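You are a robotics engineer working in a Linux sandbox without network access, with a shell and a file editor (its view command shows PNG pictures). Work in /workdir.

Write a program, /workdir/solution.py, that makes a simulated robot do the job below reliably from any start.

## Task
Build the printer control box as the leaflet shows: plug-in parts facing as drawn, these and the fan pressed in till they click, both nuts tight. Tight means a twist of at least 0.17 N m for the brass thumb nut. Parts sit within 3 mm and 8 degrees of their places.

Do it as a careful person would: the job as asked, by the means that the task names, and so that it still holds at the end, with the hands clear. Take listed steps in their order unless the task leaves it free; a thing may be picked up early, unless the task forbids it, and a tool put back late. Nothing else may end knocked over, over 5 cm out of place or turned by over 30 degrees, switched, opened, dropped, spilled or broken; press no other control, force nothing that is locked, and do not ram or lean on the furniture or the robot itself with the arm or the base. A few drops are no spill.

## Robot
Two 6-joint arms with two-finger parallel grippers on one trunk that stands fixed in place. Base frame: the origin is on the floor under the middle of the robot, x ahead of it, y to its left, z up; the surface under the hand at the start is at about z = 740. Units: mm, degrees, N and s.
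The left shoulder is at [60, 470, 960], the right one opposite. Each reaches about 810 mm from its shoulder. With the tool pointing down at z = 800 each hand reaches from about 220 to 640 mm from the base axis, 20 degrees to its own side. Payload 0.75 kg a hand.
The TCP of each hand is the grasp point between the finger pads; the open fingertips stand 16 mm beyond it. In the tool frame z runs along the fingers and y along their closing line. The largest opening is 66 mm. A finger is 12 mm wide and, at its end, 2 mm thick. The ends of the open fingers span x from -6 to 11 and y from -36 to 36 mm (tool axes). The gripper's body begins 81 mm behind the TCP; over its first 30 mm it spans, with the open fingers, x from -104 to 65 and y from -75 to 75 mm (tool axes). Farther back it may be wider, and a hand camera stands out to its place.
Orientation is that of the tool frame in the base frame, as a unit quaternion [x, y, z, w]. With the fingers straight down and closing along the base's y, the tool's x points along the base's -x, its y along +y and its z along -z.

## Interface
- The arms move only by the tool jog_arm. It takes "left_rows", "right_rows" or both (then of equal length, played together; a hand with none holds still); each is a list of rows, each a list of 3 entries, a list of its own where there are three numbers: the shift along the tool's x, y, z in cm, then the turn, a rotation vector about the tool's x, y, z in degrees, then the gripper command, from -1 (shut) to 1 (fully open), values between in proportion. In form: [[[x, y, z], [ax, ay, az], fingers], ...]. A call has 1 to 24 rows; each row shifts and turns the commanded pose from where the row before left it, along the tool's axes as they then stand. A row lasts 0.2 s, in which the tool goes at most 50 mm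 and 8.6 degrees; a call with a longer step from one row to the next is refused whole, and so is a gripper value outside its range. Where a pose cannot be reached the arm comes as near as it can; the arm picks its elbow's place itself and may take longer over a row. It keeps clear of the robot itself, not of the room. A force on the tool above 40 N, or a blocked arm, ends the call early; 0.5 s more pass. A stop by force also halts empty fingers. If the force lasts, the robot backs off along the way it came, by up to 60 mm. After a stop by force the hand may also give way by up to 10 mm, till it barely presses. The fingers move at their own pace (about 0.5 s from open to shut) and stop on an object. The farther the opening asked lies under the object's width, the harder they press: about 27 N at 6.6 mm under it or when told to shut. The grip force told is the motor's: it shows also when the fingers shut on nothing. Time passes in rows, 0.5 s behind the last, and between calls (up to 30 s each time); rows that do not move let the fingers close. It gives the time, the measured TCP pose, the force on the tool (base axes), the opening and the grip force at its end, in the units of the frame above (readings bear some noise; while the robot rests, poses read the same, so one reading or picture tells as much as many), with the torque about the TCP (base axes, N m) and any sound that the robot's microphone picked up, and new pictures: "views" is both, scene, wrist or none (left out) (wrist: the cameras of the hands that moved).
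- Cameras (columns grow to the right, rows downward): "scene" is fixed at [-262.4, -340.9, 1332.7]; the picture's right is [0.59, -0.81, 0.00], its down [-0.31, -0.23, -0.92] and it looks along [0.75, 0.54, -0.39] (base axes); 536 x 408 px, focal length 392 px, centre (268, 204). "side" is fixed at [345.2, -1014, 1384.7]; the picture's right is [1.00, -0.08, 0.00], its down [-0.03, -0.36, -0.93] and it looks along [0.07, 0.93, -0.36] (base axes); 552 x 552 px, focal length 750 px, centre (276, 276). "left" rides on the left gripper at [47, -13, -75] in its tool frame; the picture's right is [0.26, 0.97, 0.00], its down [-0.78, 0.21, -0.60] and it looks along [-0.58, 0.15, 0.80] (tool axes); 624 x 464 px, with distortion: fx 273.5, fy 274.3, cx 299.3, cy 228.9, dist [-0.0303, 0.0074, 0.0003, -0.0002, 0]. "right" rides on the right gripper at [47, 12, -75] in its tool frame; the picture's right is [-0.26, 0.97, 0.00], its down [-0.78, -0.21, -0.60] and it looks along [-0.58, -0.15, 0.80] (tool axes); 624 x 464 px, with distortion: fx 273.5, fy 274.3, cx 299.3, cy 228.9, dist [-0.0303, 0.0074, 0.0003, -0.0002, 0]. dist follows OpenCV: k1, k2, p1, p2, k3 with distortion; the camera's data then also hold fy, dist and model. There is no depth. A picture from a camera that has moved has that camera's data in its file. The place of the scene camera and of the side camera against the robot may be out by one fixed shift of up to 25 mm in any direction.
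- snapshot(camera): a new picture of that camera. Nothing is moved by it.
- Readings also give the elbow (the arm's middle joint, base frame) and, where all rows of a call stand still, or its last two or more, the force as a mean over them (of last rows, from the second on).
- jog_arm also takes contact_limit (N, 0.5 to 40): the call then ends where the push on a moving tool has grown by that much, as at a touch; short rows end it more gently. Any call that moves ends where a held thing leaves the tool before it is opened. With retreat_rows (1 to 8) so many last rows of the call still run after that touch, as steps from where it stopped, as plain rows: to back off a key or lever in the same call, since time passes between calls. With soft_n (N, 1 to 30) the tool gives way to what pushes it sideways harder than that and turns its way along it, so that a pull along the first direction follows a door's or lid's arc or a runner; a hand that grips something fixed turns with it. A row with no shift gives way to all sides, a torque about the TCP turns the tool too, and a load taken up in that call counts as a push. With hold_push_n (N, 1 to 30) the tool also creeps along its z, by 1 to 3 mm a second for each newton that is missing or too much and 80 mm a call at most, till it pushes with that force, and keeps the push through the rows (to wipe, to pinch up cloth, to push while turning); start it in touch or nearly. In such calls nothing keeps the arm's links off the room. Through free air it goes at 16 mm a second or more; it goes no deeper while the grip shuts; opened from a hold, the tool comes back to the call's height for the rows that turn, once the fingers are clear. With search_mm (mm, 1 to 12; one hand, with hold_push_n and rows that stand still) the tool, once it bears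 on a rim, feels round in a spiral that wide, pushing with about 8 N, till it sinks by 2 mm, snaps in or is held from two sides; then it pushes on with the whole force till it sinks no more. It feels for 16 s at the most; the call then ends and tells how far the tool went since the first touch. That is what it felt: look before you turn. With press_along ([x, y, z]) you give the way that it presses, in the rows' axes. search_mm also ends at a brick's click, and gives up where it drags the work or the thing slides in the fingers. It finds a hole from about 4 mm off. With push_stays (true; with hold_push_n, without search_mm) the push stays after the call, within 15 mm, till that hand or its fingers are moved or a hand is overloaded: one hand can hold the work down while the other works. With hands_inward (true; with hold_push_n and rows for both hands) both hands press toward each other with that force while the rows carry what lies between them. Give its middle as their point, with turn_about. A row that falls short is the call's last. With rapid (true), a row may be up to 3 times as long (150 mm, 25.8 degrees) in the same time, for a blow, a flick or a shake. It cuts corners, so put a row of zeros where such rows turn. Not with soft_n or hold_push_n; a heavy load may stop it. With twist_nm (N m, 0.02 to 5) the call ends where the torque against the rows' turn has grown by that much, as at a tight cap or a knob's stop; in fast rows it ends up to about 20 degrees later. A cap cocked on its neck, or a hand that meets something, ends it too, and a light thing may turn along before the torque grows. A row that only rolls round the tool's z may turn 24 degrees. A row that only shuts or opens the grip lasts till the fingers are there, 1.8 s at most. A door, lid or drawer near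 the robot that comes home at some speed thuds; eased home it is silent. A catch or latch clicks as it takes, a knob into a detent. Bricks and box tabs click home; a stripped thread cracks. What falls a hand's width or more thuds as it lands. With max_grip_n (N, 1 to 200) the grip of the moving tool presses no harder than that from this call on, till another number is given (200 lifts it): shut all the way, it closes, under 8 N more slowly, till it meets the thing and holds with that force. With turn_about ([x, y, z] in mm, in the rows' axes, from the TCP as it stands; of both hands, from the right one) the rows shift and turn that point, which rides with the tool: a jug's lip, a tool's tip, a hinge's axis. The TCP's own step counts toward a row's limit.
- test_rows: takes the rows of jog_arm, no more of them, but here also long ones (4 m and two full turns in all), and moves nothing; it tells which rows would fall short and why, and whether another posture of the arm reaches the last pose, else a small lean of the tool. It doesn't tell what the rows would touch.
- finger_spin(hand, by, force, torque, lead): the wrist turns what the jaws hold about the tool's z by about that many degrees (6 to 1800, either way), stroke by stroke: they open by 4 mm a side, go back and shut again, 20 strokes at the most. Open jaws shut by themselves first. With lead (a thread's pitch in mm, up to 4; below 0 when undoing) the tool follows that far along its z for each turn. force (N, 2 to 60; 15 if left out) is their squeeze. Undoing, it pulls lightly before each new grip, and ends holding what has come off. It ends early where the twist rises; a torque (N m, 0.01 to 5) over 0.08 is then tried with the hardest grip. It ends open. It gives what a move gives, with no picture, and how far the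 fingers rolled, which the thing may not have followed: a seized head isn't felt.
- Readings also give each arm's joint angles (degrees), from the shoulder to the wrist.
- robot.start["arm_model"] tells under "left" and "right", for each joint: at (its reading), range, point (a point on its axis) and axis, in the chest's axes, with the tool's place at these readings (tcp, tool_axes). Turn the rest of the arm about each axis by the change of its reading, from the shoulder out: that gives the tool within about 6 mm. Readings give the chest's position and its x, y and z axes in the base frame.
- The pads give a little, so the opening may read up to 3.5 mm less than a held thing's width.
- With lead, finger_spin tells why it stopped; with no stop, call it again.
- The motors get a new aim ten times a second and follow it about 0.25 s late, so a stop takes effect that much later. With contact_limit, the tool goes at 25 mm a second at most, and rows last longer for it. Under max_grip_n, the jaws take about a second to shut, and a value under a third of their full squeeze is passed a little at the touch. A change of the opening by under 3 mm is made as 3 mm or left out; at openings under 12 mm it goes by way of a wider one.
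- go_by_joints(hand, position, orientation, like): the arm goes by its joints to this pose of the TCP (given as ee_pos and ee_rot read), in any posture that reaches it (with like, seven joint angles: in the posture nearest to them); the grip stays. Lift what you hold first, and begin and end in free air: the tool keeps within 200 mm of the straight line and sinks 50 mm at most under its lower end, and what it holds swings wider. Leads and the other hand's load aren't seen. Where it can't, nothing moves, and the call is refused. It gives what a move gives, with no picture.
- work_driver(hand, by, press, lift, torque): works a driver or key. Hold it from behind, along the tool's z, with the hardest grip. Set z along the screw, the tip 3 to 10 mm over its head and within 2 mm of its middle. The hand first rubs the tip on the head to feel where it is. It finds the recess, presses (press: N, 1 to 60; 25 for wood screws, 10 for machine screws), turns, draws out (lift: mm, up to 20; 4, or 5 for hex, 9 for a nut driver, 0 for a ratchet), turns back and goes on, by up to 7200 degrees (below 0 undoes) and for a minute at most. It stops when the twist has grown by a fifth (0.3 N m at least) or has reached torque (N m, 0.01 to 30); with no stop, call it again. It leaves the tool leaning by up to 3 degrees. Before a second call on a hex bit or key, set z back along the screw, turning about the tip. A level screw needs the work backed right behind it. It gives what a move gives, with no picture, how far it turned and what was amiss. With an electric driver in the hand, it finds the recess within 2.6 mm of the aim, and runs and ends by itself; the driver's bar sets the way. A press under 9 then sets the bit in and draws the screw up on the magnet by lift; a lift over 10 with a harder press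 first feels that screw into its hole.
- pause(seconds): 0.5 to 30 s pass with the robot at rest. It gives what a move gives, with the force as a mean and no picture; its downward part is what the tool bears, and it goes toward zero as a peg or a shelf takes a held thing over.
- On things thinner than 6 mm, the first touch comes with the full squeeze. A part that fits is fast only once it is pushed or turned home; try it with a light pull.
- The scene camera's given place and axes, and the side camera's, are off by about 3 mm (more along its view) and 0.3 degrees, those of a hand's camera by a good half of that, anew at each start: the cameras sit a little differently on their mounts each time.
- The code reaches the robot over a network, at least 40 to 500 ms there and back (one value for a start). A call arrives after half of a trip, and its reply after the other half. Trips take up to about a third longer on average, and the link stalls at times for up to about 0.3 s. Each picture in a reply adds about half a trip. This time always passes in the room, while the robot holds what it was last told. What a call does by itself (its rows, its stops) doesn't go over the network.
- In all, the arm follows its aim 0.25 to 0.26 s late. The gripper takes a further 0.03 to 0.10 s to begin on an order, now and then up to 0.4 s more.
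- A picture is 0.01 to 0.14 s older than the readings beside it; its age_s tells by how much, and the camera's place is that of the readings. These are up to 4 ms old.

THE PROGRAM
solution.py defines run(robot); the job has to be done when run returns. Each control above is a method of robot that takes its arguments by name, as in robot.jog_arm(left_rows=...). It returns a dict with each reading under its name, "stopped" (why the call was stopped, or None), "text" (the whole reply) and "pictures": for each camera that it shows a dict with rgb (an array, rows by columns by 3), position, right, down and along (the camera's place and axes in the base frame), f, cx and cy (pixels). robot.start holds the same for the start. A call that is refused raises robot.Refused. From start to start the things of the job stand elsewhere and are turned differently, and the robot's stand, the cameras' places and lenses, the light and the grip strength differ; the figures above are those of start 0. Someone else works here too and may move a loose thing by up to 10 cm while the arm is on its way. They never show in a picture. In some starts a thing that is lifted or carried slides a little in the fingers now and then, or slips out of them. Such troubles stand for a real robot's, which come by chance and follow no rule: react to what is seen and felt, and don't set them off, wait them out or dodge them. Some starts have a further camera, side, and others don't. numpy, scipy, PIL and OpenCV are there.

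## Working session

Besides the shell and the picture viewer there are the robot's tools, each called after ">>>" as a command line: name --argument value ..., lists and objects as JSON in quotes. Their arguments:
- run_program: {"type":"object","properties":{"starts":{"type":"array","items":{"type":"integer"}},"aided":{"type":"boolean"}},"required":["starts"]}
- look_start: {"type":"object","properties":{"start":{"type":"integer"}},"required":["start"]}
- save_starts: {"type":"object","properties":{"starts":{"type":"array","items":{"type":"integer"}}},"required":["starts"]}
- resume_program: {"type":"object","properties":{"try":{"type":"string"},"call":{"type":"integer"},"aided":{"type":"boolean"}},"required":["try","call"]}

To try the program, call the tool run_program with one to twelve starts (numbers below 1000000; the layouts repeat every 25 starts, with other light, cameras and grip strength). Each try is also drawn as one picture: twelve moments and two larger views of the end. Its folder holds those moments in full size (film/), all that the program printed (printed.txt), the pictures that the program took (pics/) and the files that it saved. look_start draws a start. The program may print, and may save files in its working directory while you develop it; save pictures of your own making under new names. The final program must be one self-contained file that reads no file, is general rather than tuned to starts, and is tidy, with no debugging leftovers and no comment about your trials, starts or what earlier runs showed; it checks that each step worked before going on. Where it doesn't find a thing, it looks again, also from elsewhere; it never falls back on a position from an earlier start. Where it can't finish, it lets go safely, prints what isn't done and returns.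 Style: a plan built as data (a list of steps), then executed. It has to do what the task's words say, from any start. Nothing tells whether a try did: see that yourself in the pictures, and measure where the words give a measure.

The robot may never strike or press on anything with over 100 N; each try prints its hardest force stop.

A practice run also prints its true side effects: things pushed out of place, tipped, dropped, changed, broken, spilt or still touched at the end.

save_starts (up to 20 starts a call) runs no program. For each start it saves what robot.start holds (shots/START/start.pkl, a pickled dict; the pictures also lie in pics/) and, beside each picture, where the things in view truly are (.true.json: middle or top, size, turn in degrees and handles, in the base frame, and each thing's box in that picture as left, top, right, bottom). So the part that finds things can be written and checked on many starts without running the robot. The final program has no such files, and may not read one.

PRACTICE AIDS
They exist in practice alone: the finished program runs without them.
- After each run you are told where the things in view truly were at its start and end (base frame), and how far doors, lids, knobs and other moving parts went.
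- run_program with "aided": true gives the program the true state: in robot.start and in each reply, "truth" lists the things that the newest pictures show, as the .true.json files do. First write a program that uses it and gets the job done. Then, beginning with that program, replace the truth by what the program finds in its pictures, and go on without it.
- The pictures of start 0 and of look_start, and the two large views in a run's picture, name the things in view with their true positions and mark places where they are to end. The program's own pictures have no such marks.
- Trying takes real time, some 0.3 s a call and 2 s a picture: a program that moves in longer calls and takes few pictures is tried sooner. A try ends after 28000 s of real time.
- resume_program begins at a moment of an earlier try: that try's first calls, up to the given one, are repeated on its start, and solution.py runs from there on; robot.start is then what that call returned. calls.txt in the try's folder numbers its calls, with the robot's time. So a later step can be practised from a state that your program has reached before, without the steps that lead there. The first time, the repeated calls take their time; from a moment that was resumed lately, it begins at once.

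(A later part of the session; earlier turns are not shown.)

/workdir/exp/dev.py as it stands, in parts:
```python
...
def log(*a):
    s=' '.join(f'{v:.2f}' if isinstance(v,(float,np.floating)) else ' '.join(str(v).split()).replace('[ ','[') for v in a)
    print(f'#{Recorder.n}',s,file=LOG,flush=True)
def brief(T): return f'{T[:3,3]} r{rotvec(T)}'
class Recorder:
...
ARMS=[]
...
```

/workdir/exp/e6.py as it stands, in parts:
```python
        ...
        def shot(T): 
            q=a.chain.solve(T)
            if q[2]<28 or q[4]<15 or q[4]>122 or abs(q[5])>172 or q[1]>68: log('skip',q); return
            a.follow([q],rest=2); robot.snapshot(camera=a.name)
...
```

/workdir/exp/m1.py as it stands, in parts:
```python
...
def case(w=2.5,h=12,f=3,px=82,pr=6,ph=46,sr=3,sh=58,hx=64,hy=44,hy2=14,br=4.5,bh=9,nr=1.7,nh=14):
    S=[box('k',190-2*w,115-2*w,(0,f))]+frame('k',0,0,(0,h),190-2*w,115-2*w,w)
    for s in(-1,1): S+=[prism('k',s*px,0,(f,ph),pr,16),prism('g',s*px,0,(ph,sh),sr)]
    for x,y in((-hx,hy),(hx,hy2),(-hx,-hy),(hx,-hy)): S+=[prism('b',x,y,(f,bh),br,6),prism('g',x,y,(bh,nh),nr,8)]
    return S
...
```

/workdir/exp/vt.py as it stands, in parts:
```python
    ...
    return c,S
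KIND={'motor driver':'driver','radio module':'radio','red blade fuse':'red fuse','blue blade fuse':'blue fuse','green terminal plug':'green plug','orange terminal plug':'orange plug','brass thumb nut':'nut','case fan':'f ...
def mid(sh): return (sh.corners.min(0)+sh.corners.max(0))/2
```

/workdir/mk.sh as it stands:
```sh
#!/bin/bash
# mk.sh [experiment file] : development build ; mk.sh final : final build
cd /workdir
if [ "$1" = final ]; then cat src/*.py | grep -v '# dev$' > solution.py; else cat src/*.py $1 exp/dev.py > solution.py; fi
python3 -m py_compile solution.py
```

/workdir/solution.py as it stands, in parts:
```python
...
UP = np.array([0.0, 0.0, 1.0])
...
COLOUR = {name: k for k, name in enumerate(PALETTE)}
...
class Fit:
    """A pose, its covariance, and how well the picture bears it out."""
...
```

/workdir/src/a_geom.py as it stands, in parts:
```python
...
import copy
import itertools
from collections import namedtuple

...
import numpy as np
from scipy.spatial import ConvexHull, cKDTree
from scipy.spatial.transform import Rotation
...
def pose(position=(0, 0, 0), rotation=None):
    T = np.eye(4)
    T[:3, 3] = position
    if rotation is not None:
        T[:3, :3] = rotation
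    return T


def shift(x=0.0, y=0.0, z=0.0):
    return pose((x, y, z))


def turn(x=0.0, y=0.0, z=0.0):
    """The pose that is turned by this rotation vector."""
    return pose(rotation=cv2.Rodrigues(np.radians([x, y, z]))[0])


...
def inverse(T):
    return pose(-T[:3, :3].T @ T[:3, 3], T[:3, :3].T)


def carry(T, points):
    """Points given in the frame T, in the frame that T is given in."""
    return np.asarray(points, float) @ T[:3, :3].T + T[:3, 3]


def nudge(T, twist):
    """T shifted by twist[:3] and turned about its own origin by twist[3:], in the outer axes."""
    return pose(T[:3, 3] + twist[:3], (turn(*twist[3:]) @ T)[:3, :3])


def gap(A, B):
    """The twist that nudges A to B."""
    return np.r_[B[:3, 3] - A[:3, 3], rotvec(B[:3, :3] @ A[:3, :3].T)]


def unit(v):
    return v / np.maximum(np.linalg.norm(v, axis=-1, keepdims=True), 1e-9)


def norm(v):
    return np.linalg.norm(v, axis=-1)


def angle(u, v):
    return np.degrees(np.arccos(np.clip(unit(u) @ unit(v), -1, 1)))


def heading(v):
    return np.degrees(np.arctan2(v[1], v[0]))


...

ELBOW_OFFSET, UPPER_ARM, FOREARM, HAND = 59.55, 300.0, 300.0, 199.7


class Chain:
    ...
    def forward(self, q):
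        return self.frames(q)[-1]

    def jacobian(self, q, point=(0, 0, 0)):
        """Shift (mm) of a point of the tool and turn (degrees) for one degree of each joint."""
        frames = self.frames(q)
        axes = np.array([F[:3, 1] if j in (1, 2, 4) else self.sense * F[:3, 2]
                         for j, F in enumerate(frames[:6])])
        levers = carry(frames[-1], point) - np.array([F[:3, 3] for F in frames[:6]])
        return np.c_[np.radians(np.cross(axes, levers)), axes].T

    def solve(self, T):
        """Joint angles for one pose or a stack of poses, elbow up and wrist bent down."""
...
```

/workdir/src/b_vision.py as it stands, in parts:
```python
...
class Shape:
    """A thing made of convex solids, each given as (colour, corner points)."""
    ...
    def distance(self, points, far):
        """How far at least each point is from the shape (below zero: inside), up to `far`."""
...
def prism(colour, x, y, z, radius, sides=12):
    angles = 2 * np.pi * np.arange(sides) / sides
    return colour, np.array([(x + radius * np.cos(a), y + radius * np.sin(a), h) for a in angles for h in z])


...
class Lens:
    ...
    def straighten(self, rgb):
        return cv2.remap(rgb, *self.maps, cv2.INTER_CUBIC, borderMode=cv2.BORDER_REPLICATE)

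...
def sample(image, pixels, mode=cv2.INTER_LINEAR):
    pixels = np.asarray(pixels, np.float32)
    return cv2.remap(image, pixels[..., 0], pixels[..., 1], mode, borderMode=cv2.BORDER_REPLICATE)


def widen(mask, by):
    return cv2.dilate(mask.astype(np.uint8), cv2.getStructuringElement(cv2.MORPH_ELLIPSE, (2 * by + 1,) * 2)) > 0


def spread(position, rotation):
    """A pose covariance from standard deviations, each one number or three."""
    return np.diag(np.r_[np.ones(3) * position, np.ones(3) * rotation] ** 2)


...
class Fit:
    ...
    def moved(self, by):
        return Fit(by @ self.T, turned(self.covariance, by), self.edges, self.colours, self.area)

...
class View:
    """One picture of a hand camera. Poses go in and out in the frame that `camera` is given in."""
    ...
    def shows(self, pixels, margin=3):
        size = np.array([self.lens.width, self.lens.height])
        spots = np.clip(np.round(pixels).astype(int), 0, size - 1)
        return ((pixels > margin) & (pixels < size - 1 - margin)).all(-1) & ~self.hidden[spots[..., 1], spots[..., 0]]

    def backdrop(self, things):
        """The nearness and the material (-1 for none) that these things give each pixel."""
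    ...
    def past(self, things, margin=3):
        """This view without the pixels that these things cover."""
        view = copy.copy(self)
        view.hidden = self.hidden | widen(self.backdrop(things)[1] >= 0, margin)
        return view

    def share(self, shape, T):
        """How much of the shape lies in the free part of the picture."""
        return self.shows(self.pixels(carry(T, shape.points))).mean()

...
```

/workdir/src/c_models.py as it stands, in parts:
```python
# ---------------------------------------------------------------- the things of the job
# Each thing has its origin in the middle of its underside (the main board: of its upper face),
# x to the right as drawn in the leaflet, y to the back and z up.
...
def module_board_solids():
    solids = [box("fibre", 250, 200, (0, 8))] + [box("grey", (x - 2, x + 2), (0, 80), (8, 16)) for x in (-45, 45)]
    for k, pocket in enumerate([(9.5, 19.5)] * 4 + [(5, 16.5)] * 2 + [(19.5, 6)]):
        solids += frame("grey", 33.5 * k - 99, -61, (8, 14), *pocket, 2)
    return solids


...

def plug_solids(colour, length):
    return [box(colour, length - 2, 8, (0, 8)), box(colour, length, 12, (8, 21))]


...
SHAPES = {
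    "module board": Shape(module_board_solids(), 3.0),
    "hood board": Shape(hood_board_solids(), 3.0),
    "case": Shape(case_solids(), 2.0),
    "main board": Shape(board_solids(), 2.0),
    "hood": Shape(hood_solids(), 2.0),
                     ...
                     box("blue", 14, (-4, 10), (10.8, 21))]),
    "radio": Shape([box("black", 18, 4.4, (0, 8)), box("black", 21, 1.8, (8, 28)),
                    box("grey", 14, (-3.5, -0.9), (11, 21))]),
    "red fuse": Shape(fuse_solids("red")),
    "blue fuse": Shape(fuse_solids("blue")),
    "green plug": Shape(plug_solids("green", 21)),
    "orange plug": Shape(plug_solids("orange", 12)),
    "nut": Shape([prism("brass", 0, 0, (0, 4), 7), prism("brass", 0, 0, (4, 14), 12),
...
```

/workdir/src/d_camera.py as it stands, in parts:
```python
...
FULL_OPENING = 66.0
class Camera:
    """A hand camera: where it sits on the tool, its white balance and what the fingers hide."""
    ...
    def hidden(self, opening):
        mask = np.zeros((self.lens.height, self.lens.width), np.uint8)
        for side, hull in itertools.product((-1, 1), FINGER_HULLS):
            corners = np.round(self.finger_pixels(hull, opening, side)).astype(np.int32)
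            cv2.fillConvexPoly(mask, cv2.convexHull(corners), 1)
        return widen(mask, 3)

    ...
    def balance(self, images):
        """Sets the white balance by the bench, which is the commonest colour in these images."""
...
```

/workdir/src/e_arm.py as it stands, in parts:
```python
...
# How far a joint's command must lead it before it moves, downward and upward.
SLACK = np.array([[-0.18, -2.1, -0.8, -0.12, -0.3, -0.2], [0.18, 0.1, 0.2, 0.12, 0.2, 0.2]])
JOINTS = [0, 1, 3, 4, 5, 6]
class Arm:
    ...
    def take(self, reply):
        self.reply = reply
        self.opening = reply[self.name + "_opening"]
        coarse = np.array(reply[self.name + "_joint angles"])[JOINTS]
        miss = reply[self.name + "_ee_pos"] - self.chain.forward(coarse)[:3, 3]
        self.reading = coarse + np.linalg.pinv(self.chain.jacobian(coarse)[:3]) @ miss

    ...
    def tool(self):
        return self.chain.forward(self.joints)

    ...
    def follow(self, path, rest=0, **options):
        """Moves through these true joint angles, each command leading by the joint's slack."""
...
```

View /workdir/v/a.png

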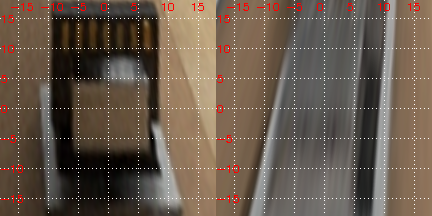

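```bash
cd /workdir && python3 - <<'E'
import re
def sub(f,a,b):
    s=open(f).read(); assert s.count(a)==1,(f,a,s.count(a)); open(f,'w').write(s.replace(a,b))
sub('src/a_geom.py','import ConvexHull, cKDTree','import ConvexHull')
sub('src/a_geom.py','''ELBOW_OFFSET, UPPER_ARM, FOREARM, HAND = 59.55, 300.0, 300.0, 199.7
''','''ELBOW_OFFSET, UPPER_ARM, FOREARM, HAND = 59.55, 300.0, 300.0, 199.7
DOWN = turn(y=180)
''')
sub('src/c_models.py','''def plug_solids(colour, length):
    return [box(colour, length - 2, 8, (0, 8)), box(colour, length, 12, (8, 21))]
''','''def plug_solids(colour, length, poles):
    solids = [box(colour, length - 1.8, 8, (0, 7.8)), box(colour, length, 12, (7.8, 20.8))]
    for x in 5.08 * (np.arange(poles) - (poles - 1) / 2):
        solids += [prism("grey", x, 0, (20.8, 20.9), 1.8, 8), box("black", (x - 1.7, x + 1.7), (-6.1, -6), (11, 16))]
    return solids
''')
sub('src/c_models.py','plug_solids("green", 21)','plug_solids("green", 21, 4)')
sub('src/c_models.py','plug_solids("orange", 12)','plug_solids("orange", 12, 2)')
sub('src/c_models.py','''box("black", 18, 4.4, (0, 8)), box("black", 21, 1.8, (8, 28)),
                    box("grey", 14, (-3.5, -0.9), (11, 21))''','''box("black", 18, 4.4, (0, 8)), box("black", 20.6, 1.7, (8, 28)),
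                    box("grey", 13.6, (-3.4, -0.85), (9.5, 20))''')
sub('src/c_models.py','-61, (8, 14), *pocket','-61, (8, 12.5), *pocket')
sub('src/e_arm.py','[[-0.18, -2.1, -0.8, -0.12, -0.3, -0.2], [0.18, 0.1, 0.2, 0.12, 0.2, 0.2]]','[[-0.18, -2.15, -0.8, -0.18, -0.32, -0.17], [0.16, -0.1, 0.23, 0.25, 0.22, 0.2]]')
E
cat > sub.py <<'E'
def sub(f,a,b):
    import glob
    f=glob.glob(f'/workdir/src/{f}_*.py')[0] if len(f)==1 else f
    s=open(f).read(); assert s.count(a)==1,(f,a[:60],s.count(a)); open(f,'w').write(s.replace(a,b))
E
cat > src/f_bench.py <<'E'


# ---------------------------------------------------------------- what stands on the bench

BENCH = 740.0
FAR = 30.0


class Trouble(Exception):
    """A step did not work this time."""


class Thing:
    def __init__(self, kind, T, shape=None):
        self.kind, self.T, self.shape = kind, T, shape or SHAPES[kind]
        self.seat = None

    @property
    def middle(self):
        return carry(self.T, self.shape.middle)

    @property
    def bottom(self):
        return carry(self.T, self.shape.corners)[:, 2].min()


def obstacle(corners):
    return Thing("obstacle", pose(), Shape([("black", np.asarray(corners, float))], 20.0))


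class Bench:
    """The things as they were last seen. A part that is built in has a seat: its pose in the case."""

    def __init__(self):
        self.things = []
        self.obstacles = [obstacle(box("black", (-200, 165), 1400, (0, 850))[1])]
        self.front = 0.0

    def all(self, *kinds):
        return [thing for thing in self.things if thing.kind in kinds]

    def one(self, kind):
        return self.all(kind)[0]

    def others(self, *without):
        return [thing for thing in self.things if thing not in without]

    def box(self):
        """The case and all that is built into it."""
        return [thing for thing in self.things if thing.seat is not None]

    def move_box(self, T):
        for thing in self.box():
            thing.T = T @ thing.seat

    def room(self, points, without=(), floor=BENCH):
        """How far each point is from the nearest thing, up to FAR."""
        room = np.minimum(points[:, 2] - floor, FAR)
        for thing in self.others(*without) + self.obstacles:
            room = np.minimum(room, thing.shape.distance((points - thing.T[:3, 3]) @ thing.T[:3, :3], FAR))
        return room
E
cat > src/g_hand.py <<'E'


# ---------------------------------------------------------------- moving and looking with one hand

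JOINT_RANGE = np.array([[-100, -70, 25, -120, 16, -168], [100, 66, 165, 120, 121, 168]])
Shot = namedtuple("Shot", "hand image reading opening")


def hand_points(opening):
    """Points all over the fingers and the gripper, and the room that each of them needs."""
    points, needs = [], []
    for z in (16.6, 14.5, 12, 9, 6, 2, -2, -7, -12, -18, -25, -32, -40, -50, -60):
        low, high, inner, outer = (np.interp(z, (-40, 16.6), ends) for ends in ((-22, -1), (23, 8.8), (5.7, 0), (27, 2.1)))
        for x, y, side in itertools.product(np.linspace(low, high, 6), np.linspace(inner, outer, 3), (-1, 1)):
            points.append((x, side * (y + opening / 2), z))
            needs.append(0.07 * (16.6 - z))
    for spans in (((-25, 25), (-75, 75), (-100, -75)), ((40, 65), (-25, 25), (-95, -68)),
                  ((-120, -30), (-25, 25), (-150, -105)), ((-35, 35), (-35, 35), (-230, -100))):
        block = list(itertools.product(*(np.linspace(a, b, int((b - a) / 30) + 2) for a, b in spans)))
        points += block
        needs += [14.0] * len(block)
    return np.array(points), np.array(needs)


def in_range(q):
    return ((q >= JOINT_RANGE[0]) & (q <= JOINT_RANGE[1])).all(-1)


class Hand(Arm):
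    """An arm with its camera, which keeps itself and what it holds clear of the things on the bench."""

    def __init__(self, robot, name, bench):
        super().__init__(robot, name)
        self.bench = bench
        self.camera = Camera(robot.start["pictures"][name], self.tool)
        self.held = self.grip = None
        self.home = shift(290, 0.95 * self.chain.shoulder[1], BENCH + 220) @ DOWN

    def shoot(self):
        self.take(self.robot.pause(seconds=0.5))
        rgb = self.robot.snapshot(camera=self.name)["pictures"][self.name]["rgb"]
        return Shot(self, self.camera.lens.straighten(rgb), self.reading, self.opening)

    def view(self, shot):
        camera = self.camera
        return View(camera.lens, shot.image * camera.gain, self.chain.forward(shot.reading + self.offsets) @ camera.mount,
                    camera.hidden(shot.opening))

    def reaches(self, T):
        return in_range(self.chain.solve(T))

    def leeway(self, T):
        """The least spare room round the hand and its load with the tool at T."""
        points, needs = hand_points(round(max(self.opening, self.jaws)))
        if self.held:
            load = carry(self.grip, self.held.shape.points[::5])
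            points, needs = np.r_[points, load], np.r_[needs, np.zeros(len(load))]
        return (self.bench.room(carry(T, points), [self.held]) - needs).min()

    def route(self, T):
        """Joint angles that lead to T, over the lowest arch that has room."""
        wanted = min(self.leeway(self.tool), self.leeway(T), 15) - 2
        for lift in (0, 25, 60, 110, 170):
            level = max(self.tool[2, 3], T[2, 3]) + lift - 25
            arch = [np.clip(self.chain.solve(shift(z=level - end[2, 3]) @ end), *JOINT_RANGE)
                    for end in (self.tool, T) if lift and level > end[2, 3] + 5]
            path = arch + [self.chain.solve(T)]
            between = [q for a, b in zip([self.joints] + path, path)
                       for q in np.linspace(a, b, int(np.abs((b - a) / (2, 2, 3, 5, 5, 12)).max()) + 3)[1:-1]]
            if all(self.leeway(self.chain.forward(q)) >= wanted for q in between):
                break
        return path

    def move(self, T):
        if not self.follow(self.route(T)):
            raise Trouble("the %s arm was stopped on its way" % self.name)

    def line(self, T, **options):
        """Moves the tool straight to T."""
        twist = gap(self.tool, T)
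        shares = np.linspace(0, 1, int(norm(twist[:3]) / 12) + 2)[1:]
        return self.follow([self.chain.solve(nudge(self.tool, share * twist)) for share in shares], **options)

    def park(self):
        if norm(gap(self.tool, self.home)) > 25:
            self.move(self.home)

    def viewpoints(self, point, distance):
        """The tool poses in reach that show the point from this distance, and the directions they see it from."""
        outward = heading(point - self.chain.shoulder)
        leans = np.array([turn(z=outward) @ turn(y=-lean) @ turn(x=side)
                          for lean in (-15, 0, 15, 30, 45) for side in (-30, -15, 0, 15, 30)])
        aims = carry(self.camera.mount, distance * unit(np.array([(0, -0.45, 1), (0, -0.12, 1)])))
        rolls = np.array([turn(z=roll) @ DOWN @ pose(-aim) for roll in range(0, 360, 20) for aim in aims])
        poses = (pose(point) @ leans[:, None] @ rolls).reshape(-1, 4, 4)
        poses = poses[self.reaches(poses)]
        return poses, unit((poses @ self.camera.mount)[:, :3, 3] - point)

    def travel(self, poses):
        """A measure of the way to each pose, about in seconds."""
        return np.abs((self.chain.solve(poses) - self.joints) / (25, 25, 30, 40, 40, 40)).max(-1)

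    def shoot_from(self, poses, costs):
        """Takes a picture from the cheapest of these poses that has room."""
        self.jaws = FULL_OPENING
        for T in poses[np.argsort(costs)]:
            if self.leeway(T) > 15:
                self.move(T)
                return self.shoot()
        raise Trouble("there is no free place to look from")
E
python3 - <<'E'
exec(open('/workdir/sub.py').read())
sub('a','import itertools\n','import functools\nimport itertools\n')
sub('g','def hand_points','@functools.lru_cache(maxsize=None)\ndef hand_points')
E
```

```text
(no output)
```

```bash
cd /workdir && cat > src/h_finder.py <<'E'


# ---------------------------------------------------------------- finding the things

CELL = 4.0
GROUND = np.dstack(np.meshgrid(np.arange(160, 900, CELL), np.arange(-640, 700, CELL), indexing="ij"))
DRIFT = spread(1.5, 0.5)
ON_BENCH = spread((1e3, 1e3, 0.3), (0.1, 0.1, 1e3))

# Big things: their main colour and how high above the bench it mostly lies.
BIG = {"case": ("black", 8), "main board": ("circuit", 17), "hood": ("grey", 35),
       "module board": ("fibre", 8), "hood board": ("fibre", 8)}
# Small parts: how many there are and the colours they are spotted by.
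SMALL = {"driver": (4, ("blue", "purple")), "blue fuse": (1, ("blue",)), "red fuse": (1, ("red",)),
         "fan": (1, ("black",)), "nut": (2, ("brass",)), "green plug": (1, ("green",)),
         "orange plug": (1, ("orange",)), "radio": (1, ("black",))}
LOOK_ALIKES = [("blue", "purple"), ("red", "orange", "brass"), ("green", "circuit"), ("black", "circuit", "purple", "blue")]
# The turns about its own z after which a part looks and fits the same.
SYMMETRY = {"red fuse": 180, "blue fuse": 180, "fan": 90, "nut": 30}
SIDES_DOWN = [pose(), turn(x=180), turn(x=90), turn(y=90), turn(x=-90), turn(y=-90)]


def ground_map(views, layers, height):
    """One layer of each view laid on a level and averaged, steep views counting most; and where any view sees."""
    points = np.dstack([GROUND, np.full(GROUND.shape[:2], BENCH + height)])
    total = weights = 0
    for view, layer in zip(views, layers):
        pixels = view.pixels(points)
        weight = view.shows(pixels) * unit(points - view.camera[:3, 3])[..., 2] ** 8
        total, weights = total + weight * sample(layer.astype(np.float32), pixels), weights + weight
    return total / (weights + 1e-6), weights > 0.003


def peaks(score, count, apart):
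    """The cells with the highest scores, each this far from the others."""
    score, cells = score.copy(), []
    for _ in range(count):
        cells.append(np.unravel_index(score.argmax(), score.shape))
        score[norm(GROUND - GROUND[cells[-1]]) < apart] = -np.inf
    return cells


def rectangles(kind, views, allowed, count):
    """The likeliest poses of a big thing: where its colour fills its outline and ends there."""
    colour, height = BIG[kind]
    chance, seen = ground_map(views, [view.chance[..., COLOUR[colour]] for view in views], height)
    evidence = ((chance - 0.4) * seen).astype(np.float32)
    spots = CELL * (np.indices((91, 91)).transpose(1, 2, 0) - 45)
    yaws, scores = np.arange(-180, 0, 5), []
    for yaw in yaws:
        outside = (np.abs(spots @ turn(z=yaw)[:2, :2]) - SHAPES[kind].half[:2]).max(-1)
        scores.append(cv2.filter2D(evidence, -1, np.select([outside < 0, outside < 24], [1.0, -1.0])))
    best, turns = np.where(allowed, np.max(scores, axis=0), -1e9), yaws[np.argmax(scores, axis=0)]
    level = BENCH + {"main board": 17, "hood": 8}.get(kind, 0)
    return [shift(*GROUND[cell], level) @ turn(z=turns[cell]) for cell in peaks(best, count, 80)]


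def fit_views(shape, T, covariance, views, reaches=(6, 4, 3, 2, 2)):
    """Fits a shape to several pictures in turn; the last one has the most say."""
    fits = []
    for view in views:
        fits.append(view.fit(shape, T, covariance + DRIFT, reaches))
        T, covariance = fits[-1].T, fits[-1].covariance
    return Fit(T, covariance, *np.mean([(fit.edges, fit.colours, fit.area) for fit in fits], axis=0))


def calibrate(hands, sightings):
    """Finds each joint's hidden offset and the things' poses so that all sightings agree."""
    unknowns = hands + list(dict.fromkeys(thing for _, thing, _ in sightings))
    slots = {one: 6 * k + np.arange(6) for k, one in enumerate(unknowns)}
    for round_ in range(10):
        knowledge, pull = np.eye(6 * len(unknowns)) * 1e-4, np.zeros(6 * len(unknowns))
        terms = [(slots[hand], np.eye(6), -hand.offsets, spread((0.7, 0.7, 1), 2.2)) for hand in hands]
        terms += [(slots[thing], np.eye(6), gap(thing.T, levelled(thing.T, BENCH)), ON_BENCH)
                  for thing in unknowns[len(hands):] if thing.kind == "case"]
        for shot, thing, fit in sightings:
            chain, q = shot.hand.chain, shot.reading + shot.hand.offsets
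            seen = fit.moved(chain.forward(q))
            miss, covariance = gap(seen.T, thing.T), 4 * seen.covariance + spread(0.7, 0.25)
            doubt = 1 + (round_ > 1) * miss @ np.linalg.solve(covariance, miss) / 12
            terms.append((np.r_[slots[shot.hand], slots[thing]], np.c_[chain.jacobian(q, fit.T[:3, 3]), -np.eye(6)],
                          miss, covariance * doubt))
        for slot, J, miss, covariance in terms:
            knowledge[np.ix_(slot, slot)] += J.T @ np.linalg.solve(covariance, J)
            pull[slot] += J.T @ np.linalg.solve(covariance, miss)
        step = np.linalg.solve(knowledge, pull)
        for hand in hands:
            hand.offsets = hand.offsets + step[slots[hand]]
        for thing in unknowns[len(hands):]:
            thing.T = nudge(thing.T, step[slots[thing]])


def levelled(T, height):
    return shift(T[0, 3], T[1, 3], height) @ turn(z=heading(T[:3, 0]))


def hole_evidence(shape, T, views):
    """Above zero where the pictures show a plug's wire holes on the face that T makes its front, below where not."""
    holes = np.array([face.mean(0) for face, colour, normal in zip(shape.faces, shape.colours, shape.normals)
                      if colour == COLOUR["black"] and normal[1] < -0.9])
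    evidence = 0.0
    for view in views:
        pixels = view.pixels(carry(T, [holes, holes + (0, 0, 4.8)]))
        facing = -T[:3, 1] @ unit(view.camera[:3, 3] - T[:3, 3])
        if facing > 0.25 and view.shows(pixels).all():
            dark, plain = sample(view.image, pixels).max(2).mean(1)
            evidence += facing * np.clip((0.75 - dark / plain) * 4, -1, 1)
    return evidence


class Finder:
    """Looks over the bench with the hand cameras and enters what it finds."""

    def __init__(self, bench, hands):
        self.bench, self.hands = bench, hands
        self.shots = []

    def views(self, shots):
        return [shot.hand.view(shot) for shot in shots]

    def call(self, hand):
        """Gets the other hand out of this one's way."""
        for other in self.hands:
            if other is not hand:
                other.park()
        return hand

    def nearest_hand(self, point):
        return self.call(min(self.hands, key=lambda hand: norm(point - hand.chain.shoulder)))

    def sweep(self, twist=0):
        """Pictures of the whole working area from high above."""
        shots = []
        for hand in self.hands:
            side = np.sign(hand.chain.shoulder[1])
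            self.call(hand).jaws = FULL_OPENING
            for x, y, yaw in ((300, 400, -70), (440, 420, 15), (550, 400, -20), (540, 230, 20),
                              (440, 230, -25), (430, 70, -10), (310, 120, -90)):
                hand.move(shift(x, side * y, BENCH + 200) @ turn(z=side * (yaw + twist)) @ DOWN)
                shots.append(hand.shoot())
        return shots

    def survey(self):
        for hand in self.hands:
            hand.anchor(shift(z=5) @ hand.tool)
        self.shots = self.sweep()
        for hand in self.hands:
            images = [shot.image for shot in self.shots if shot.hand is hand]
            hand.camera.balance(images)
            hand.camera.calibrate(images, FULL_OPENING)
        self.find_front()
        self.guess_big_things()
        self.bench.obstacles.append(obstacle(box("black", (0, 1000), 1400, (0, BENCH + 50))[1]))
        sightings = []
        for hand in self.hands[::-1]:
            near = min(self.bench.all("main board", "hood"), key=lambda thing: norm(thing.middle - hand.chain.shoulder))
            for thing, count in ((near, 6), (self.bench.one("case"), 3)):
                self.sight(self.call(hand), thing, count, sightings)
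        self.bench.obstacles.pop()
        self.find_front()
        self.find_boards()
        self.find_obstacles()

    def find_front(self):
        views = self.views(self.shots)
        wood, seen = ground_map(views, [view.chance[..., COLOUR["wood"]] for view in views], 0)
        step = np.convolve(((wood - 0.5) * seen).sum(1) / (seen.sum(1) + 20), np.repeat([1, -1], 6), "same")
        self.bench.front = GROUND[np.argmax(step[:len(step) // 2]), 0, 0] - CELL / 2

    def guess_big_things(self):
        views = self.views(self.shots)
        for kind in ("main board", "hood", "case"):
            guesses = rectangles(kind, views, GROUND[..., 0] > self.bench.front + 40, 1)
            self.bench.things.append(Thing(kind, guesses[0]))
            log('guess', kind, brief(guesses[0]))  # dev
        self.find_obstacles()

    def find_obstacles(self):
        """Whatever else covers a good patch of the bench is taken to be tall."""
        views = [view.past(self.bench.all(*BIG), 8) for view in self.views(self.shots)]
        bare, seen = ground_map(views, [view.chance[..., [COLOUR["wood"], COLOUR["fibre"]]].sum(-1) for view in views], 0)
        foreign = seen & (bare < 0.3) & (GROUND[..., 0] > self.bench.front + 60) & (np.abs(GROUND[..., 1]) < 560)
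        count, labels = cv2.connectedComponents(cv2.morphologyEx(foreign.astype(np.uint8), cv2.MORPH_OPEN, np.ones((13, 13))))
        del self.bench.obstacles[1:]
        for label in range(1, count):
            corners = cv2.boxPoints(cv2.minAreaRect(GROUND[labels == label].astype(np.float32)))
            self.bench.obstacles.append(obstacle([(x + rise / 2, y, BENCH + rise) for x, y in corners for rise in (0, 280)]))
            log('obstacle', corners.min(0), corners.max(0))  # dev

    def locate(self, thing, view, within):
        """The best fit in one picture of a big thing that may lie this far from where it is entered."""
        near = norm(GROUND - thing.T[:2, 3]) < within
        starts = [thing.T] + [T @ turn(z=flip) for T in rectangles(thing.kind, [view], near, 1) for flip in (0, 180)]
        fits = [view.fit(thing.shape, T @ shift(z=rise), spread(15, 5), (16, 12, 8, 5, 3, 2, 2))
                for T in starts for rise in (0, 12)]
        return max(fits, key=lambda fit: fit.merit * fit.edges)

    def sight(self, hand, thing, count, sightings):
        """Looks at a big thing in unlike postures, which shows where it is and how the joints are off."""
        postures, found = [], 0
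        for _ in range(2 * count):
            poses, directions = hand.viewpoints(thing.middle, 230)
            joints = hand.chain.solve(poses) / (15, 15, 20, 25, 25, 70)
            novelty = np.min([norm(joints - q) for q in postures], axis=0) if postures else 10 * directions[:, 2]
            probe = hand.view(self.shots[0]._replace(opening=FULL_OPENING))
            shares = np.array([probe.share(thing.shape, probe.camera @ inverse(T @ hand.camera.mount) @ thing.T) for T in poses])
            shot = hand.shoot_from(poses, 30 * np.maximum(0.92 - shares, 0) + 10 * (directions[:, 2] < 0.72) - novelty)
            postures.append(hand.joints / (15, 15, 20, 25, 25, 70))
            self.shots.append(shot)
            fit = self.locate(thing, hand.view(shot), 130)
            log('sight', hand.name, thing.kind, fit.edges, fit.colours, gap(thing.T, fit.T))  # dev
            if fit.edges > 0.5 and fit.colours > 0.5:
                if norm(gap(thing.T, fit.T)) > 25 + 25 * (found < 2):
                    sightings[:] = [one for one in sightings if one[1] is not thing]
                    thing.T = fit.T
                sightings.append((shot, thing, fit.moved(inverse(hand.tool))))
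                calibrate(self.hands, sightings)
                found += 1
                if found == count:
                    return
        if not found:
            raise Trouble("the %s was not found" % thing.kind)

    def find_boards(self):
        """Finds the two flat boards that the parts were laid out on."""
        views = [view.past(self.bench.things) for view in self.views(self.shots)]
        for kind, load in (("module board", "main board"), ("hood board", "hood")):
            T = rectangles(kind, views, norm(GROUND - self.bench.one(load).T[:2, 3]) < 200, 1)[0]
            best = sorted(views, key=lambda view: view.share(SHAPES[kind], T))[-5:]
            fits = [fit_views(SHAPES[kind], T @ turn(z=flip), spread((8, 8, 0), (0, 0, 4)), best, (10, 6, 3, 2, 2))
                    for flip in (0, 180)]
            log(kind, [(round(f.edges, 2), round(f.colours, 2)) for f in fits])  # dev
            self.bench.things.append(Thing(kind, levelled(max(fits, key=lambda fit: fit.edges).T, BENCH)))

    def candidates(self, kind):
        """Places where the part's colour shows and no known thing accounts for it, the likeliest first."""
        keys = SMALL[kind][1]
        alike = [COLOUR[name] for name in next(names for names in LOOK_ALIKES if keys[0] in names)]
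        views = self.views(self.shots)
        layers = [view.chance[..., [COLOUR[key] for key in keys]].max(-1)
                  * ~widen(np.isin(view.backdrop(self.bench.things)[1], alike), 4) for view in views]
        score = cv2.GaussianBlur(ground_map(views, layers, 16)[0], (0, 0), SHAPES[kind].half.max() / 2 / CELL)
        points = np.c_[GROUND.reshape(-1, 2), np.full(score.size, BENCH + 5)]
        score *= (self.bench.room(points, self.bench.things, 0) > 20).reshape(score.shape)
        score *= (GROUND[..., 0] > self.bench.front + 8) & np.any(
            [norm(GROUND - thing.T[:2, 3]) < 300 for thing in self.bench.all(*BIG)], axis=0)
        return [np.r_[GROUND[cell], BENCH + 14] for cell in peaks(score, 8, 22) if score[cell] > 0.08]

    def close_views(self, point):
        """Two near pictures of a place from unlike directions; those at hand are used again."""
        views, sides = [], []
        for shot in self.shots[::-1]:
            camera = shot.hand.chain.forward(shot.reading + shot.hand.offsets) @ shot.hand.camera.mount
            side = camera[:3, 3] - point
            if len(views) < 2 and norm(side) < 185 and angle(side, UP) < 45 and all(angle(side, s) > 30 for s in sides):
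                view = shot.hand.view(shot)
                if view.shows(view.pixels(point + box("black", 40, 40, 20)[1])).all():
                    views.append(view)
                    sides.append(side)
        while len(views) < 2:
            views.append(self.close_view(point, sides))
            sides.append(views[-1].camera[:3, 3] - point)
        return views

    def close_view(self, point, sides, distance=155):
        """A new picture of a place, slantwise and from another direction than these."""
        hand = self.nearest_hand(point)
        poses, directions = hand.viewpoints(point, distance)
        blocked = np.any([self.bench.room(point + reach * directions) < 8 for reach in (25, 40)], axis=0)
        alike = sum(np.maximum(45 - angle(directions, side), 0) for side in sides)
        self.shots.append(hand.shoot_from(poses, hand.travel(poses) + np.abs(angle(directions, UP) - 30) / 4
                                          + alike / 3 + 10 * blocked))
        return hand.view(self.shots[-1])

    def recognise(self, kind, point, views):
        """The best fit of a small part near a point, whichever way it lies."""
        shape, keys = SHAPES[kind], [COLOUR[key] for key in SMALL[kind][1]]
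        known = [thing for thing in self.bench.all(*SMALL) if norm(thing.middle - point) < 70]
        views = [view.past(known, 1) for view in views]
        point = self.colour_middle(keys, point, views, shape.half.max() + 4)
        anchor = np.concatenate([face for face, colour in zip(shape.faces, shape.colours) if colour in keys]).mean(0)
        sides = SIDES_DOWN[:{360: 6, 180: 4}.get(SYMMETRY.get(kind, 360), 3)]
        fits = [views[0].fit(shape, pose(point) @ turn(z=yaw) @ side @ pose(-anchor), spread(3, 15), (10, 6, 4))
                for side in sides for yaw in range(0, 360, 30)]
        fits.sort(key=lambda fit: -fit.merit)
        fits = [fit_views(shape, fit.T, spread(3, 12), views[::-1]) for fit in fits[:16]]
        fits.sort(key=lambda fit: -fit.merit)
        fits = [fit_views(shape, fit.T @ turn(z=flip), spread(2, 8), views) for fit in fits[:3] for flip in (0, 90, 180, 270)]
        return max(fits, key=lambda fit: fit.merit)

    @staticmethod
    def colour_middle(keys, point, views, radius):
        """Where the lines of sight through the middles of the coloured patches near a point meet."""
        for _ in range(4):
            knowledge, pull = np.eye(3) * 0.02, point * 0.02
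            for view in views:
                rows, columns = np.nonzero((view.chance[..., keys].max(-1) > 0.5) & ~view.hidden)
                rays = unit(view.lens.rays[rows, columns] @ view.camera[:3, :3].T)
                rays = rays[norm(np.cross(rays, point - view.camera[:3, 3])) < radius]
                if len(rays):
                    across = np.eye(3) - np.outer(*[unit(rays.mean(0))] * 2)
                    knowledge, pull = knowledge + across, pull + across @ view.camera[:3, 3]
            point = np.linalg.solve(knowledge, pull)
        return point

    def search(self, kind):
        """Enters the missing parts of this kind that the pictures at hand lead to; tells whether all are there."""
        count, keys = SMALL[kind]
        for point in self.candidates(kind) if len(self.bench.all(kind)) < count else []:
            if any(norm(thing.middle - point) < 13 for thing in self.bench.all(*SMALL)):
                continue
            views = self.close_views(point)
            rivals = [other for other in SMALL if other == kind or keys[0] == SMALL[other][1][0] == "blue"]
            fits = {other: self.recognise(other, point, views) for other in rivals}
            found, fit = max(fits.items(), key=lambda item: item[1].merit)
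            log('search', kind, point, [(k, round(float(f.edges), 2), round(float(f.colours), 2), int(f.merit)) for k, f in fits.items()])  # dev
            if fit.edges > 0.5 and fit.colours > 0.6 and len(self.bench.all(found)) < SMALL[found][0]:
                self.bench.things.append(Thing(found, fit.T))
            if len(self.bench.all(kind)) == count:
                break
        return len(self.bench.all(kind)) == count
E
cat > exp/e7.py <<'E'
def run(robot):
    bench=Bench(); hands=[Hand(robot,h,bench) for h in('left','right')]; f=Finder(bench,hands); STATE.append(f)
    try:
        f.survey(); save('survey')
        for k in SMALL: f.search(k)
    finally:
        save('end'); report(bench)
E
cat >> exp/dev.py <<'E'
STATE=[]
KINDN={'motor driver':'driver','radio module':'radio','red blade fuse':'red fuse','blue blade fuse':'blue fuse','green terminal plug':'green plug','orange terminal plug':'orange plug','brass thumb nut':'nut','case fan':'fan','main board':'main board','control case':'case','case hood':'hood','module board':'module board','hood board':'hood board'}
def save(tag,shots=True):
    f=STATE[0]; T=f.bench.things
    d=dict(n=Recorder.n,things=[{k:v for k,v in vars(t).items() if k!='shape'} for t in T],obst=[o.shape.solids[0][1] for o in f.bench.obstacles],front=f.bench.front,
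      hands=[dict(offsets=h.offsets,command=h.command,jaws=h.jaws,mount=h.camera.mount,gain=h.camera.gain,reading=h.reading,held=T.index(h.held) if h.held in T else None,grip=h.grip) for h in f.hands],
      shots=[(f.hands.index(s.hand),cv2.imencode('.png',s.image)[1],s.reading,s.opening) for s in f.shots] if shots else [],extra=STATE[1:])
    pickle.dump(d,open(f'state_{tag}.pkl','wb'))
def restore(f,path):
    d=pickle.load(open(path,'rb')); b=f.bench; b.front=d['front']; b.obstacles=[obstacle(c) for c in d['obst']]; b.things=[]
    for t in d['things']: b.things.append(Thing(t['kind'],t['T'])); vars(b.things[-1]).update(t)
    for h,e in zip(f.hands,d['hands']):
        h.offsets,h.command,h.jaws,h.camera.mount,h.camera.gain,h.grip=[e[k] for k in('offsets','command','jaws','mount','gain','grip')]; h.held=None if e['held'] is None else b.things[e['held']]
    f.shots=[Shot(f.hands[k],cv2.imdecode(im,1),q,o) for k,im,q,o in d['shots']]
    return d
def report(bench):
    log('front',bench.front,[h.offsets for h in ARMS])
    for t in bench.things: log(t.kind,t.middle,'yaw',round(heading(t.T[:3,0])),'tilt',round(angle(t.T[:3,2],UP)),'up',t.T[2,:3])
E
./mk.sh exp/e7.py
```

```text
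(no output)
```

>>> run_program --starts '[3,4]' --aided true

```text
start 3: the program ran to its end; ended at 432 s after 190 calls; force stops 0; side effects: none; picture: runs/009_start3/film.png
truly, at the start (base frame, mm): main board middle [574.0, 355.0, 767.0], turned 91.0 degrees; case hood middle [564.0, -195.0, 769.0], turned -90.0 degrees; motor driver middle [413.0, 379.0, 750.0], turned 158.0 degrees; motor driver middle [496.0, 360.0, 756.0], turned 167.0 degrees; motor driver middle [497.0, 181.0, 751.0], turned 161.0 degrees; motor driver middle [581.0, 252.0, 756.0], turned -21.0 degrees; red blade fuse middle [516.0, 257.0, 751.0], turned -48.0 degrees; blue blade fuse middle [484.0, 396.0, 751.0], turned 172.0 degrees; green terminal plug middle [430.0, -74.0, 754.0], turned 15.0 degrees; orange terminal plug middle [484.0, -144.0, 754.0], turned 150.0 degrees; radio module middle [467.0, 213.0, 762.0], turned -90.0 degrees; case fan middle [418.0, -291.0, 755.0], turned 94.0 degrees; brass thumb nut middle [596.0, -61.0, 749.0], turned -87.0 degrees; brass thumb nut middle [429.0, -141.0, 755.0], turned -142.0 degrees; hood board middle [528.0, -195.0, 747.0], turned -90.0 degrees; module board middle [528.0, 315.0, 748.0], turned -90.0 degrees
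truly, at the end (base frame, mm): main board middle [574.0, 355.0, 767.0], turned 91.0 degrees; case hood middle [551.0, -190.0, 769.0], turned -77.0 degrees; motor driver middle [413.0, 379.0, 750.0], turned 158.0 degrees; motor driver middle [496.0, 360.0, 756.0], turned 167.0 degrees; motor driver middle [497.0, 181.0, 751.0], turned 161.0 degrees; motor driver middle [581.0, 252.0, 756.0], turned -21.0 degrees; red blade fuse middle [516.0, 257.0, 751.0], turned -48.0 degrees; blue blade fuse middle [484.0, 396.0, 751.0], turned 172.0 degrees; green terminal plug middle [429.0, -74.0, 754.0], turned 15.0 degrees; orange terminal plug middle [475.0, -149.0, 754.0], turned 111.0 degrees; radio module middle [467.0, 213.0, 762.0], turned -90.0 degrees; case fan middle [417.0, -291.0, 755.0], turned 94.0 degrees; brass thumb nut middle [596.0, -61.0, 749.0], turned -88.0 degrees; brass thumb nut middle [429.0, -141.0, 755.0], turned -142.0 degrees; hood board middle [528.0, -195.0, 747.0], turned -90.0 degrees; control box leaflet middle [850.0, 24.0, 873.0], turned -105.0 degrees
^^^^^^^
                                      + alike / 3 + 10 * blocked))
                                      ^^^^^^^^^^^^^^^^^^^^^^^^^^^
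  File "solution.py", line 832, in shoot_from
    raise Trouble("there is no free place to look from")
<run_path>.Trouble: there is no free place to look from

start 4: the program ran to its end; ended at 57 s after 46 calls; force stops 0; side effects: none; picture: runs/009_start4/film.png
truly, at the start (base frame, mm): main board middle [490.0, 388.0, 767.0], turned -81.0 degrees; case hood middle [474.0, -156.0, 769.0], turned -98.0 degrees; motor driver middle [345.0, 436.0, 756.0], turned 127.0 degrees; motor driver middle [365.0, 323.0, 756.0], turned -157.0 degrees; motor driver middle [386.0, 406.0, 758.0], turned -81.0 degrees; motor driver middle [329.0, 373.0, 749.0], turned 168.0 degrees; red blade fuse middle [353.0, 266.0, 743.0], turned -86.0 degrees; blue blade fuse middle [419.0, 350.0, 751.0], turned 108.0 degrees; green terminal plug middle [397.0, -10.0, 750.0], turned -138.0 degrees; orange terminal plug middle [327.0, -102.0, 746.0], turned 175.0 degrees; radio module middle [406.0, 272.0, 762.0], turned -81.0 degrees; case fan middle [357.0, -152.0, 758.0], turned -104.0 degrees; brass thumb nut middle [365.0, -199.0, 755.0], turned -98.0 degrees; brass thumb nut middle [366.0, -89.0, 755.0], turned -110.0 degrees; hood board middle [439.0, -151.0, 747.0], turned -98.0 degrees; control case middle [458.0, 110.0, 769.0], turned -90.0 degrees
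truly, at the end (base frame, mm): main board middle [490.0, 388.0, 767.0], turned -81.0 degrees; case hood middle [474.0, -156.0, 769.0], turned -98.0 degrees; motor driver middle [345.0, 436.0, 756.0], turned 127.0 degrees; motor driver middle [365.0, 323.0, 756.0], turned -157.0 degrees; motor driver middle [386.0, 406.0, 758.0], turned -81.0 degrees; motor driver middle [329.0, 373.0, 749.0], turned 168.0 degrees; red blade fuse middle [353.0, 266.0, 743.0], turned -86.0 degrees; blue blade fuse middle [419.0, 350.0, 751.0], turned 108.0 degrees; green terminal plug middle [397.0, -10.0, 750.0], turned -138.0 degrees; orange terminal plug middle [327.0, -102.0, 746.0], turned 175.0 degrees; radio module middle [406.0, 272.0, 762.0], turned -81.0 degrees; case fan middle [357.0, -152.0, 758.0], turned -104.0 degrees; brass thumb nut middle [365.0, -199.0, 755.0], turned -98.0 degrees; brass thumb nut middle [366.0, -89.0, 755.0], turned -110.0 degrees; hood board middle [439.0, -151.0, 747.0], turned -98.0 degrees; module board middle [451.0, 382.0, 748.0], turned -81.0 degrees
solution.py:182: RuntimeWarning: Mean of empty slice.
  spokes = corners[ring] - corners[ring].mean(0)
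  ret = um.true_divide(
^^^^^^^^^^^^^^^^^
  File "solution.py", line 183, in __init__
    ring = ring[np.argsort(np.arctan2(spokes @ np.cross(plane[:3], spokes[0]), spokes @ spokes[0]))]
                                                                   ~~~~~~^^^
IndexError: index 0 is out of bounds for axis 0 with size 0
```

```bash
cd /workdir && cut -c1-170 runs/009_start3/log.txt; head -5 runs/009_start4/log.txt | cut -c1-170
```

```text
#46 guess main board [580. 356. 757.] r[0. 0. -90.]
#46 guess hood [576. -200. 748.] r[-0. -0. -95.]
#46 guess case [568. 56. 740.] r[0. 0. -90.]
#46 obstacle [776. -556.] [896. -404.]
#46 obstacle [788. -92.] [836. -40.]
#46 obstacle [820. 8.] [868. 56.]
#46 obstacle [832. 160.] [896. 232.]
#46 obstacle [848. 500.] [896. 556.]
#50 sight right hood 0.92 0.95 [-13.5 10.4 -0.2 0.5 0.3 1.3]
#54 sight right hood 0.83 0.92 [-5.4 14. 1.8 3.5 -0.1 2.8]
#57 sight right hood 0.91 0.95 [0.7 -1.1 -1. -0.1 -0.3 0.1]
#61 sight right hood 0.94 0.98 [-1. 0.6 -1.9 0. -0.1 -0. ]
#65 sight right hood 0.91 0.88 [0.2 -1. 0.1 0.1 -0.1 -0.1]
#69 sight right hood 0.90 0.88 [-0.3 -0. 0.2 -0.1 -0.1 -0.1]
#72 sight right case 0.84 0.95 [-21.6 9.7 -0.8 -0.3 0.3 0.5]
#76 sight right case 0.66 0.91 [2.8 1.2 -1.3 0. 2.5 0.2]
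#80 sight right case 0.68 0.94 [0.5 3.4 -0.7 -0.6 -0.1 -0.1]
#84 sight left main board 0.65 0.89 [-1. -2.6 0.2 3.1 8.9 -179.5]
#88 sight left main board 0.70 0.89 [-11.7 8.7 -6.1 2.7 2.7 1.2]
#92 sight left main board 0.73 0.88 [-0.4 -1.3 0.5 -0.2 0.2 -0.1]
#95 sight left main board 0.72 0.92 [0.1 0.1 -0.3 -0.3 -0.7 -0.2]
#99 sight left main board 0.74 0.84 [1.6 -2.5 2. 0.4 -0.8 0.1]
#102 sight left main board 0.71 0.91 [0.6 -1.3 0.8 -0.4 -0.2 -0.2]
#105 sight left case 0.85 0.92 [2. -12.5 1.8 -0.2 -0. -0.5]
#109 sight left case 0.75 0.90 [0.2 -0. 0.9 0.3 -0.3 0.3]
#112 sight left case 0.53 0.91 [2.4 0.6 -1.1 0.1 2.3 0.2]
#112 module board [(np.float64(0.67), np.float64(0.78)), (np.float64(0.51), np.float64(0.68))]
#112 hood board [(np.float64(0.2), np.float64(0.56)), (np.float64(0.16), np.float64(0.56))]
#112 obstacle [744. -556.] [896. -372.]
#112 obstacle [780. 32.] [896. 240.]
#112 obstacle [808. 496.] [884. 556.]
#118 search driver [488. 364. 754.] [('driver', 0.74, 0.74, 669), ('blue fuse', 0.55, 0.67, 230)]
#124 search driver [580. 248. 754.] [('driver', 0.78, 0.85, 944), ('blue fuse', 0.29, 0.75, 194)]
#130 search driver [492. 184. 754.] [('driver', 0.63, 0.73, 483), ('blue fuse', 0.38, 0.63, 158)]
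#133 search driver [480. 396. 754.] [('driver', 0.51, 0.67, 364), ('blue fuse', 0.83, 0.88, 855)]
#136 search driver [404. 376. 754.] [('driver', 0.79, 0.67, 348), ('blue fuse', 0.34, 0.45, 43)]
#139 search red fuse [508. 260. 754.] [('red fuse', 0.86, 0.66, 365)]
#146 search fan [416. -288. 754.] [('fan', 0.85, 0.88, 4665)]
#153 search nut [756. 544. 754.] [('nut', 0.2, 0.92, 609)]
#153 search nut [788. 544. 754.] [('nut', 0.04, 0.93, 371)]
#159 search nut [764. 584. 754.] [('nut', 0.1, 0.92, 479)]
#162 search nut [788. 520. 754.] [('nut', 0.1, 0.92, 332)]
#165 search nut [772. 560. 754.] [('nut', 0.07, 1.0, 564)]
#165 search nut [748. 568. 754.] [('nut', 0.17, 0.96, 650)]
#172 search nut [424. -140. 754.] [('nut', 0.95, 0.67, 686)]
#178 search nut [592. -60. 754.] [('nut', 0.92, 0.89, 1383)]
#181 search green plug [424. -76. 754.] [('green plug', 0.91, 0.97, 1564)]
#184 search orange plug [480. -144. 754.] [('orange plug', 0.53, 0.52, 149)]
#184 search orange plug [760. 588. 754.] [('orange plug', 0.11, 0.07, -200)]
#190 search orange plug [748. -116. 754.] [('orange plug', 0.23, 0.18, -129)]
#190 front 322.00 [array([-0.6, 0.1, 0.1, 1. , 1.8, -0.3]), array([-0.7, -0. , 0.4, 1.5, 1.3, -5.1])]
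#190 main board [568.4 356.3 764.8] yaw 91 tilt 6 up [0.1 0. 1. ]
#190 hood [558.8 -195.1 766.4] yaw -90 tilt 0 up [0. -0. 1.]
#190 case [554.4 61.1 768.8] yaw -90 tilt 0 up [0. -0. 1.]
#190 module board [521.5 315.9 748. ] yaw -90 tilt 0 up [0. 0. 1.]
#190 hood board [377. -246.1 747. ] yaw -179 tilt 0 up [0. 0. 1.]
#190 driver [489.9 361.9 754. ] yaw 170 tilt 97 up [1. 0. -0.1]
#190 driver [575.8 252.7 754.2] yaw -19 tilt 96 up [1. 0. -0.1]
#190 driver [490.4 182.5 746.5] yaw 160 tilt 78 up [0. 1. 0.2]
#190 blue fuse [478.1 398.6 747.5] yaw -52 tilt 91 up [1. -0. -0.]
#190 driver [405.7 379.7 747.4] yaw 157 tilt 95 up [0. -1. -0.1]
#190 red fuse [510.1 257.9 747. ] yaw 94 tilt 88 up [-1. -0. 0.]
#190 fan [411.3 -290.7 753.7] yaw 94 tilt 16 up [-0. -0.3 1. ]
#190 nut [423.4 -139.3 754. ] yaw 98 tilt 0 up [0. -0. 1.]
#190 nut [592.9 -60.4 747.1] yaw 32 tilt 15 up [-0.1 -0.2 1. ]
#190 green plug [424.2 -73.7 751.1] yaw 15 tilt 90 up [-0. 1. -0.]
#190 Traceback (most recent call last): File "solution.py", line 1195, in run try: _run(Recorder(robot)) ~~~~^^^^^^^^^^^^^^^^^ File "solution.py", line 1158, in run for k
#190 real 607.48 cpu 59.89
#46 guess main board [488. 380. 757.] r[0. 0. -80.]
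#46 guess hood [468. -148. 748.] r[-0. -0. -95.]
#46 guess case [456. 108. 740.] r[0. 0. -90.]
#46 obstacle [620. -556.] [896. -308.]
#46 front 222.00 [array([0., 0., 0., 0., 0., 0.]), array([0., 0., 0., 0., 0., 0.])]
```

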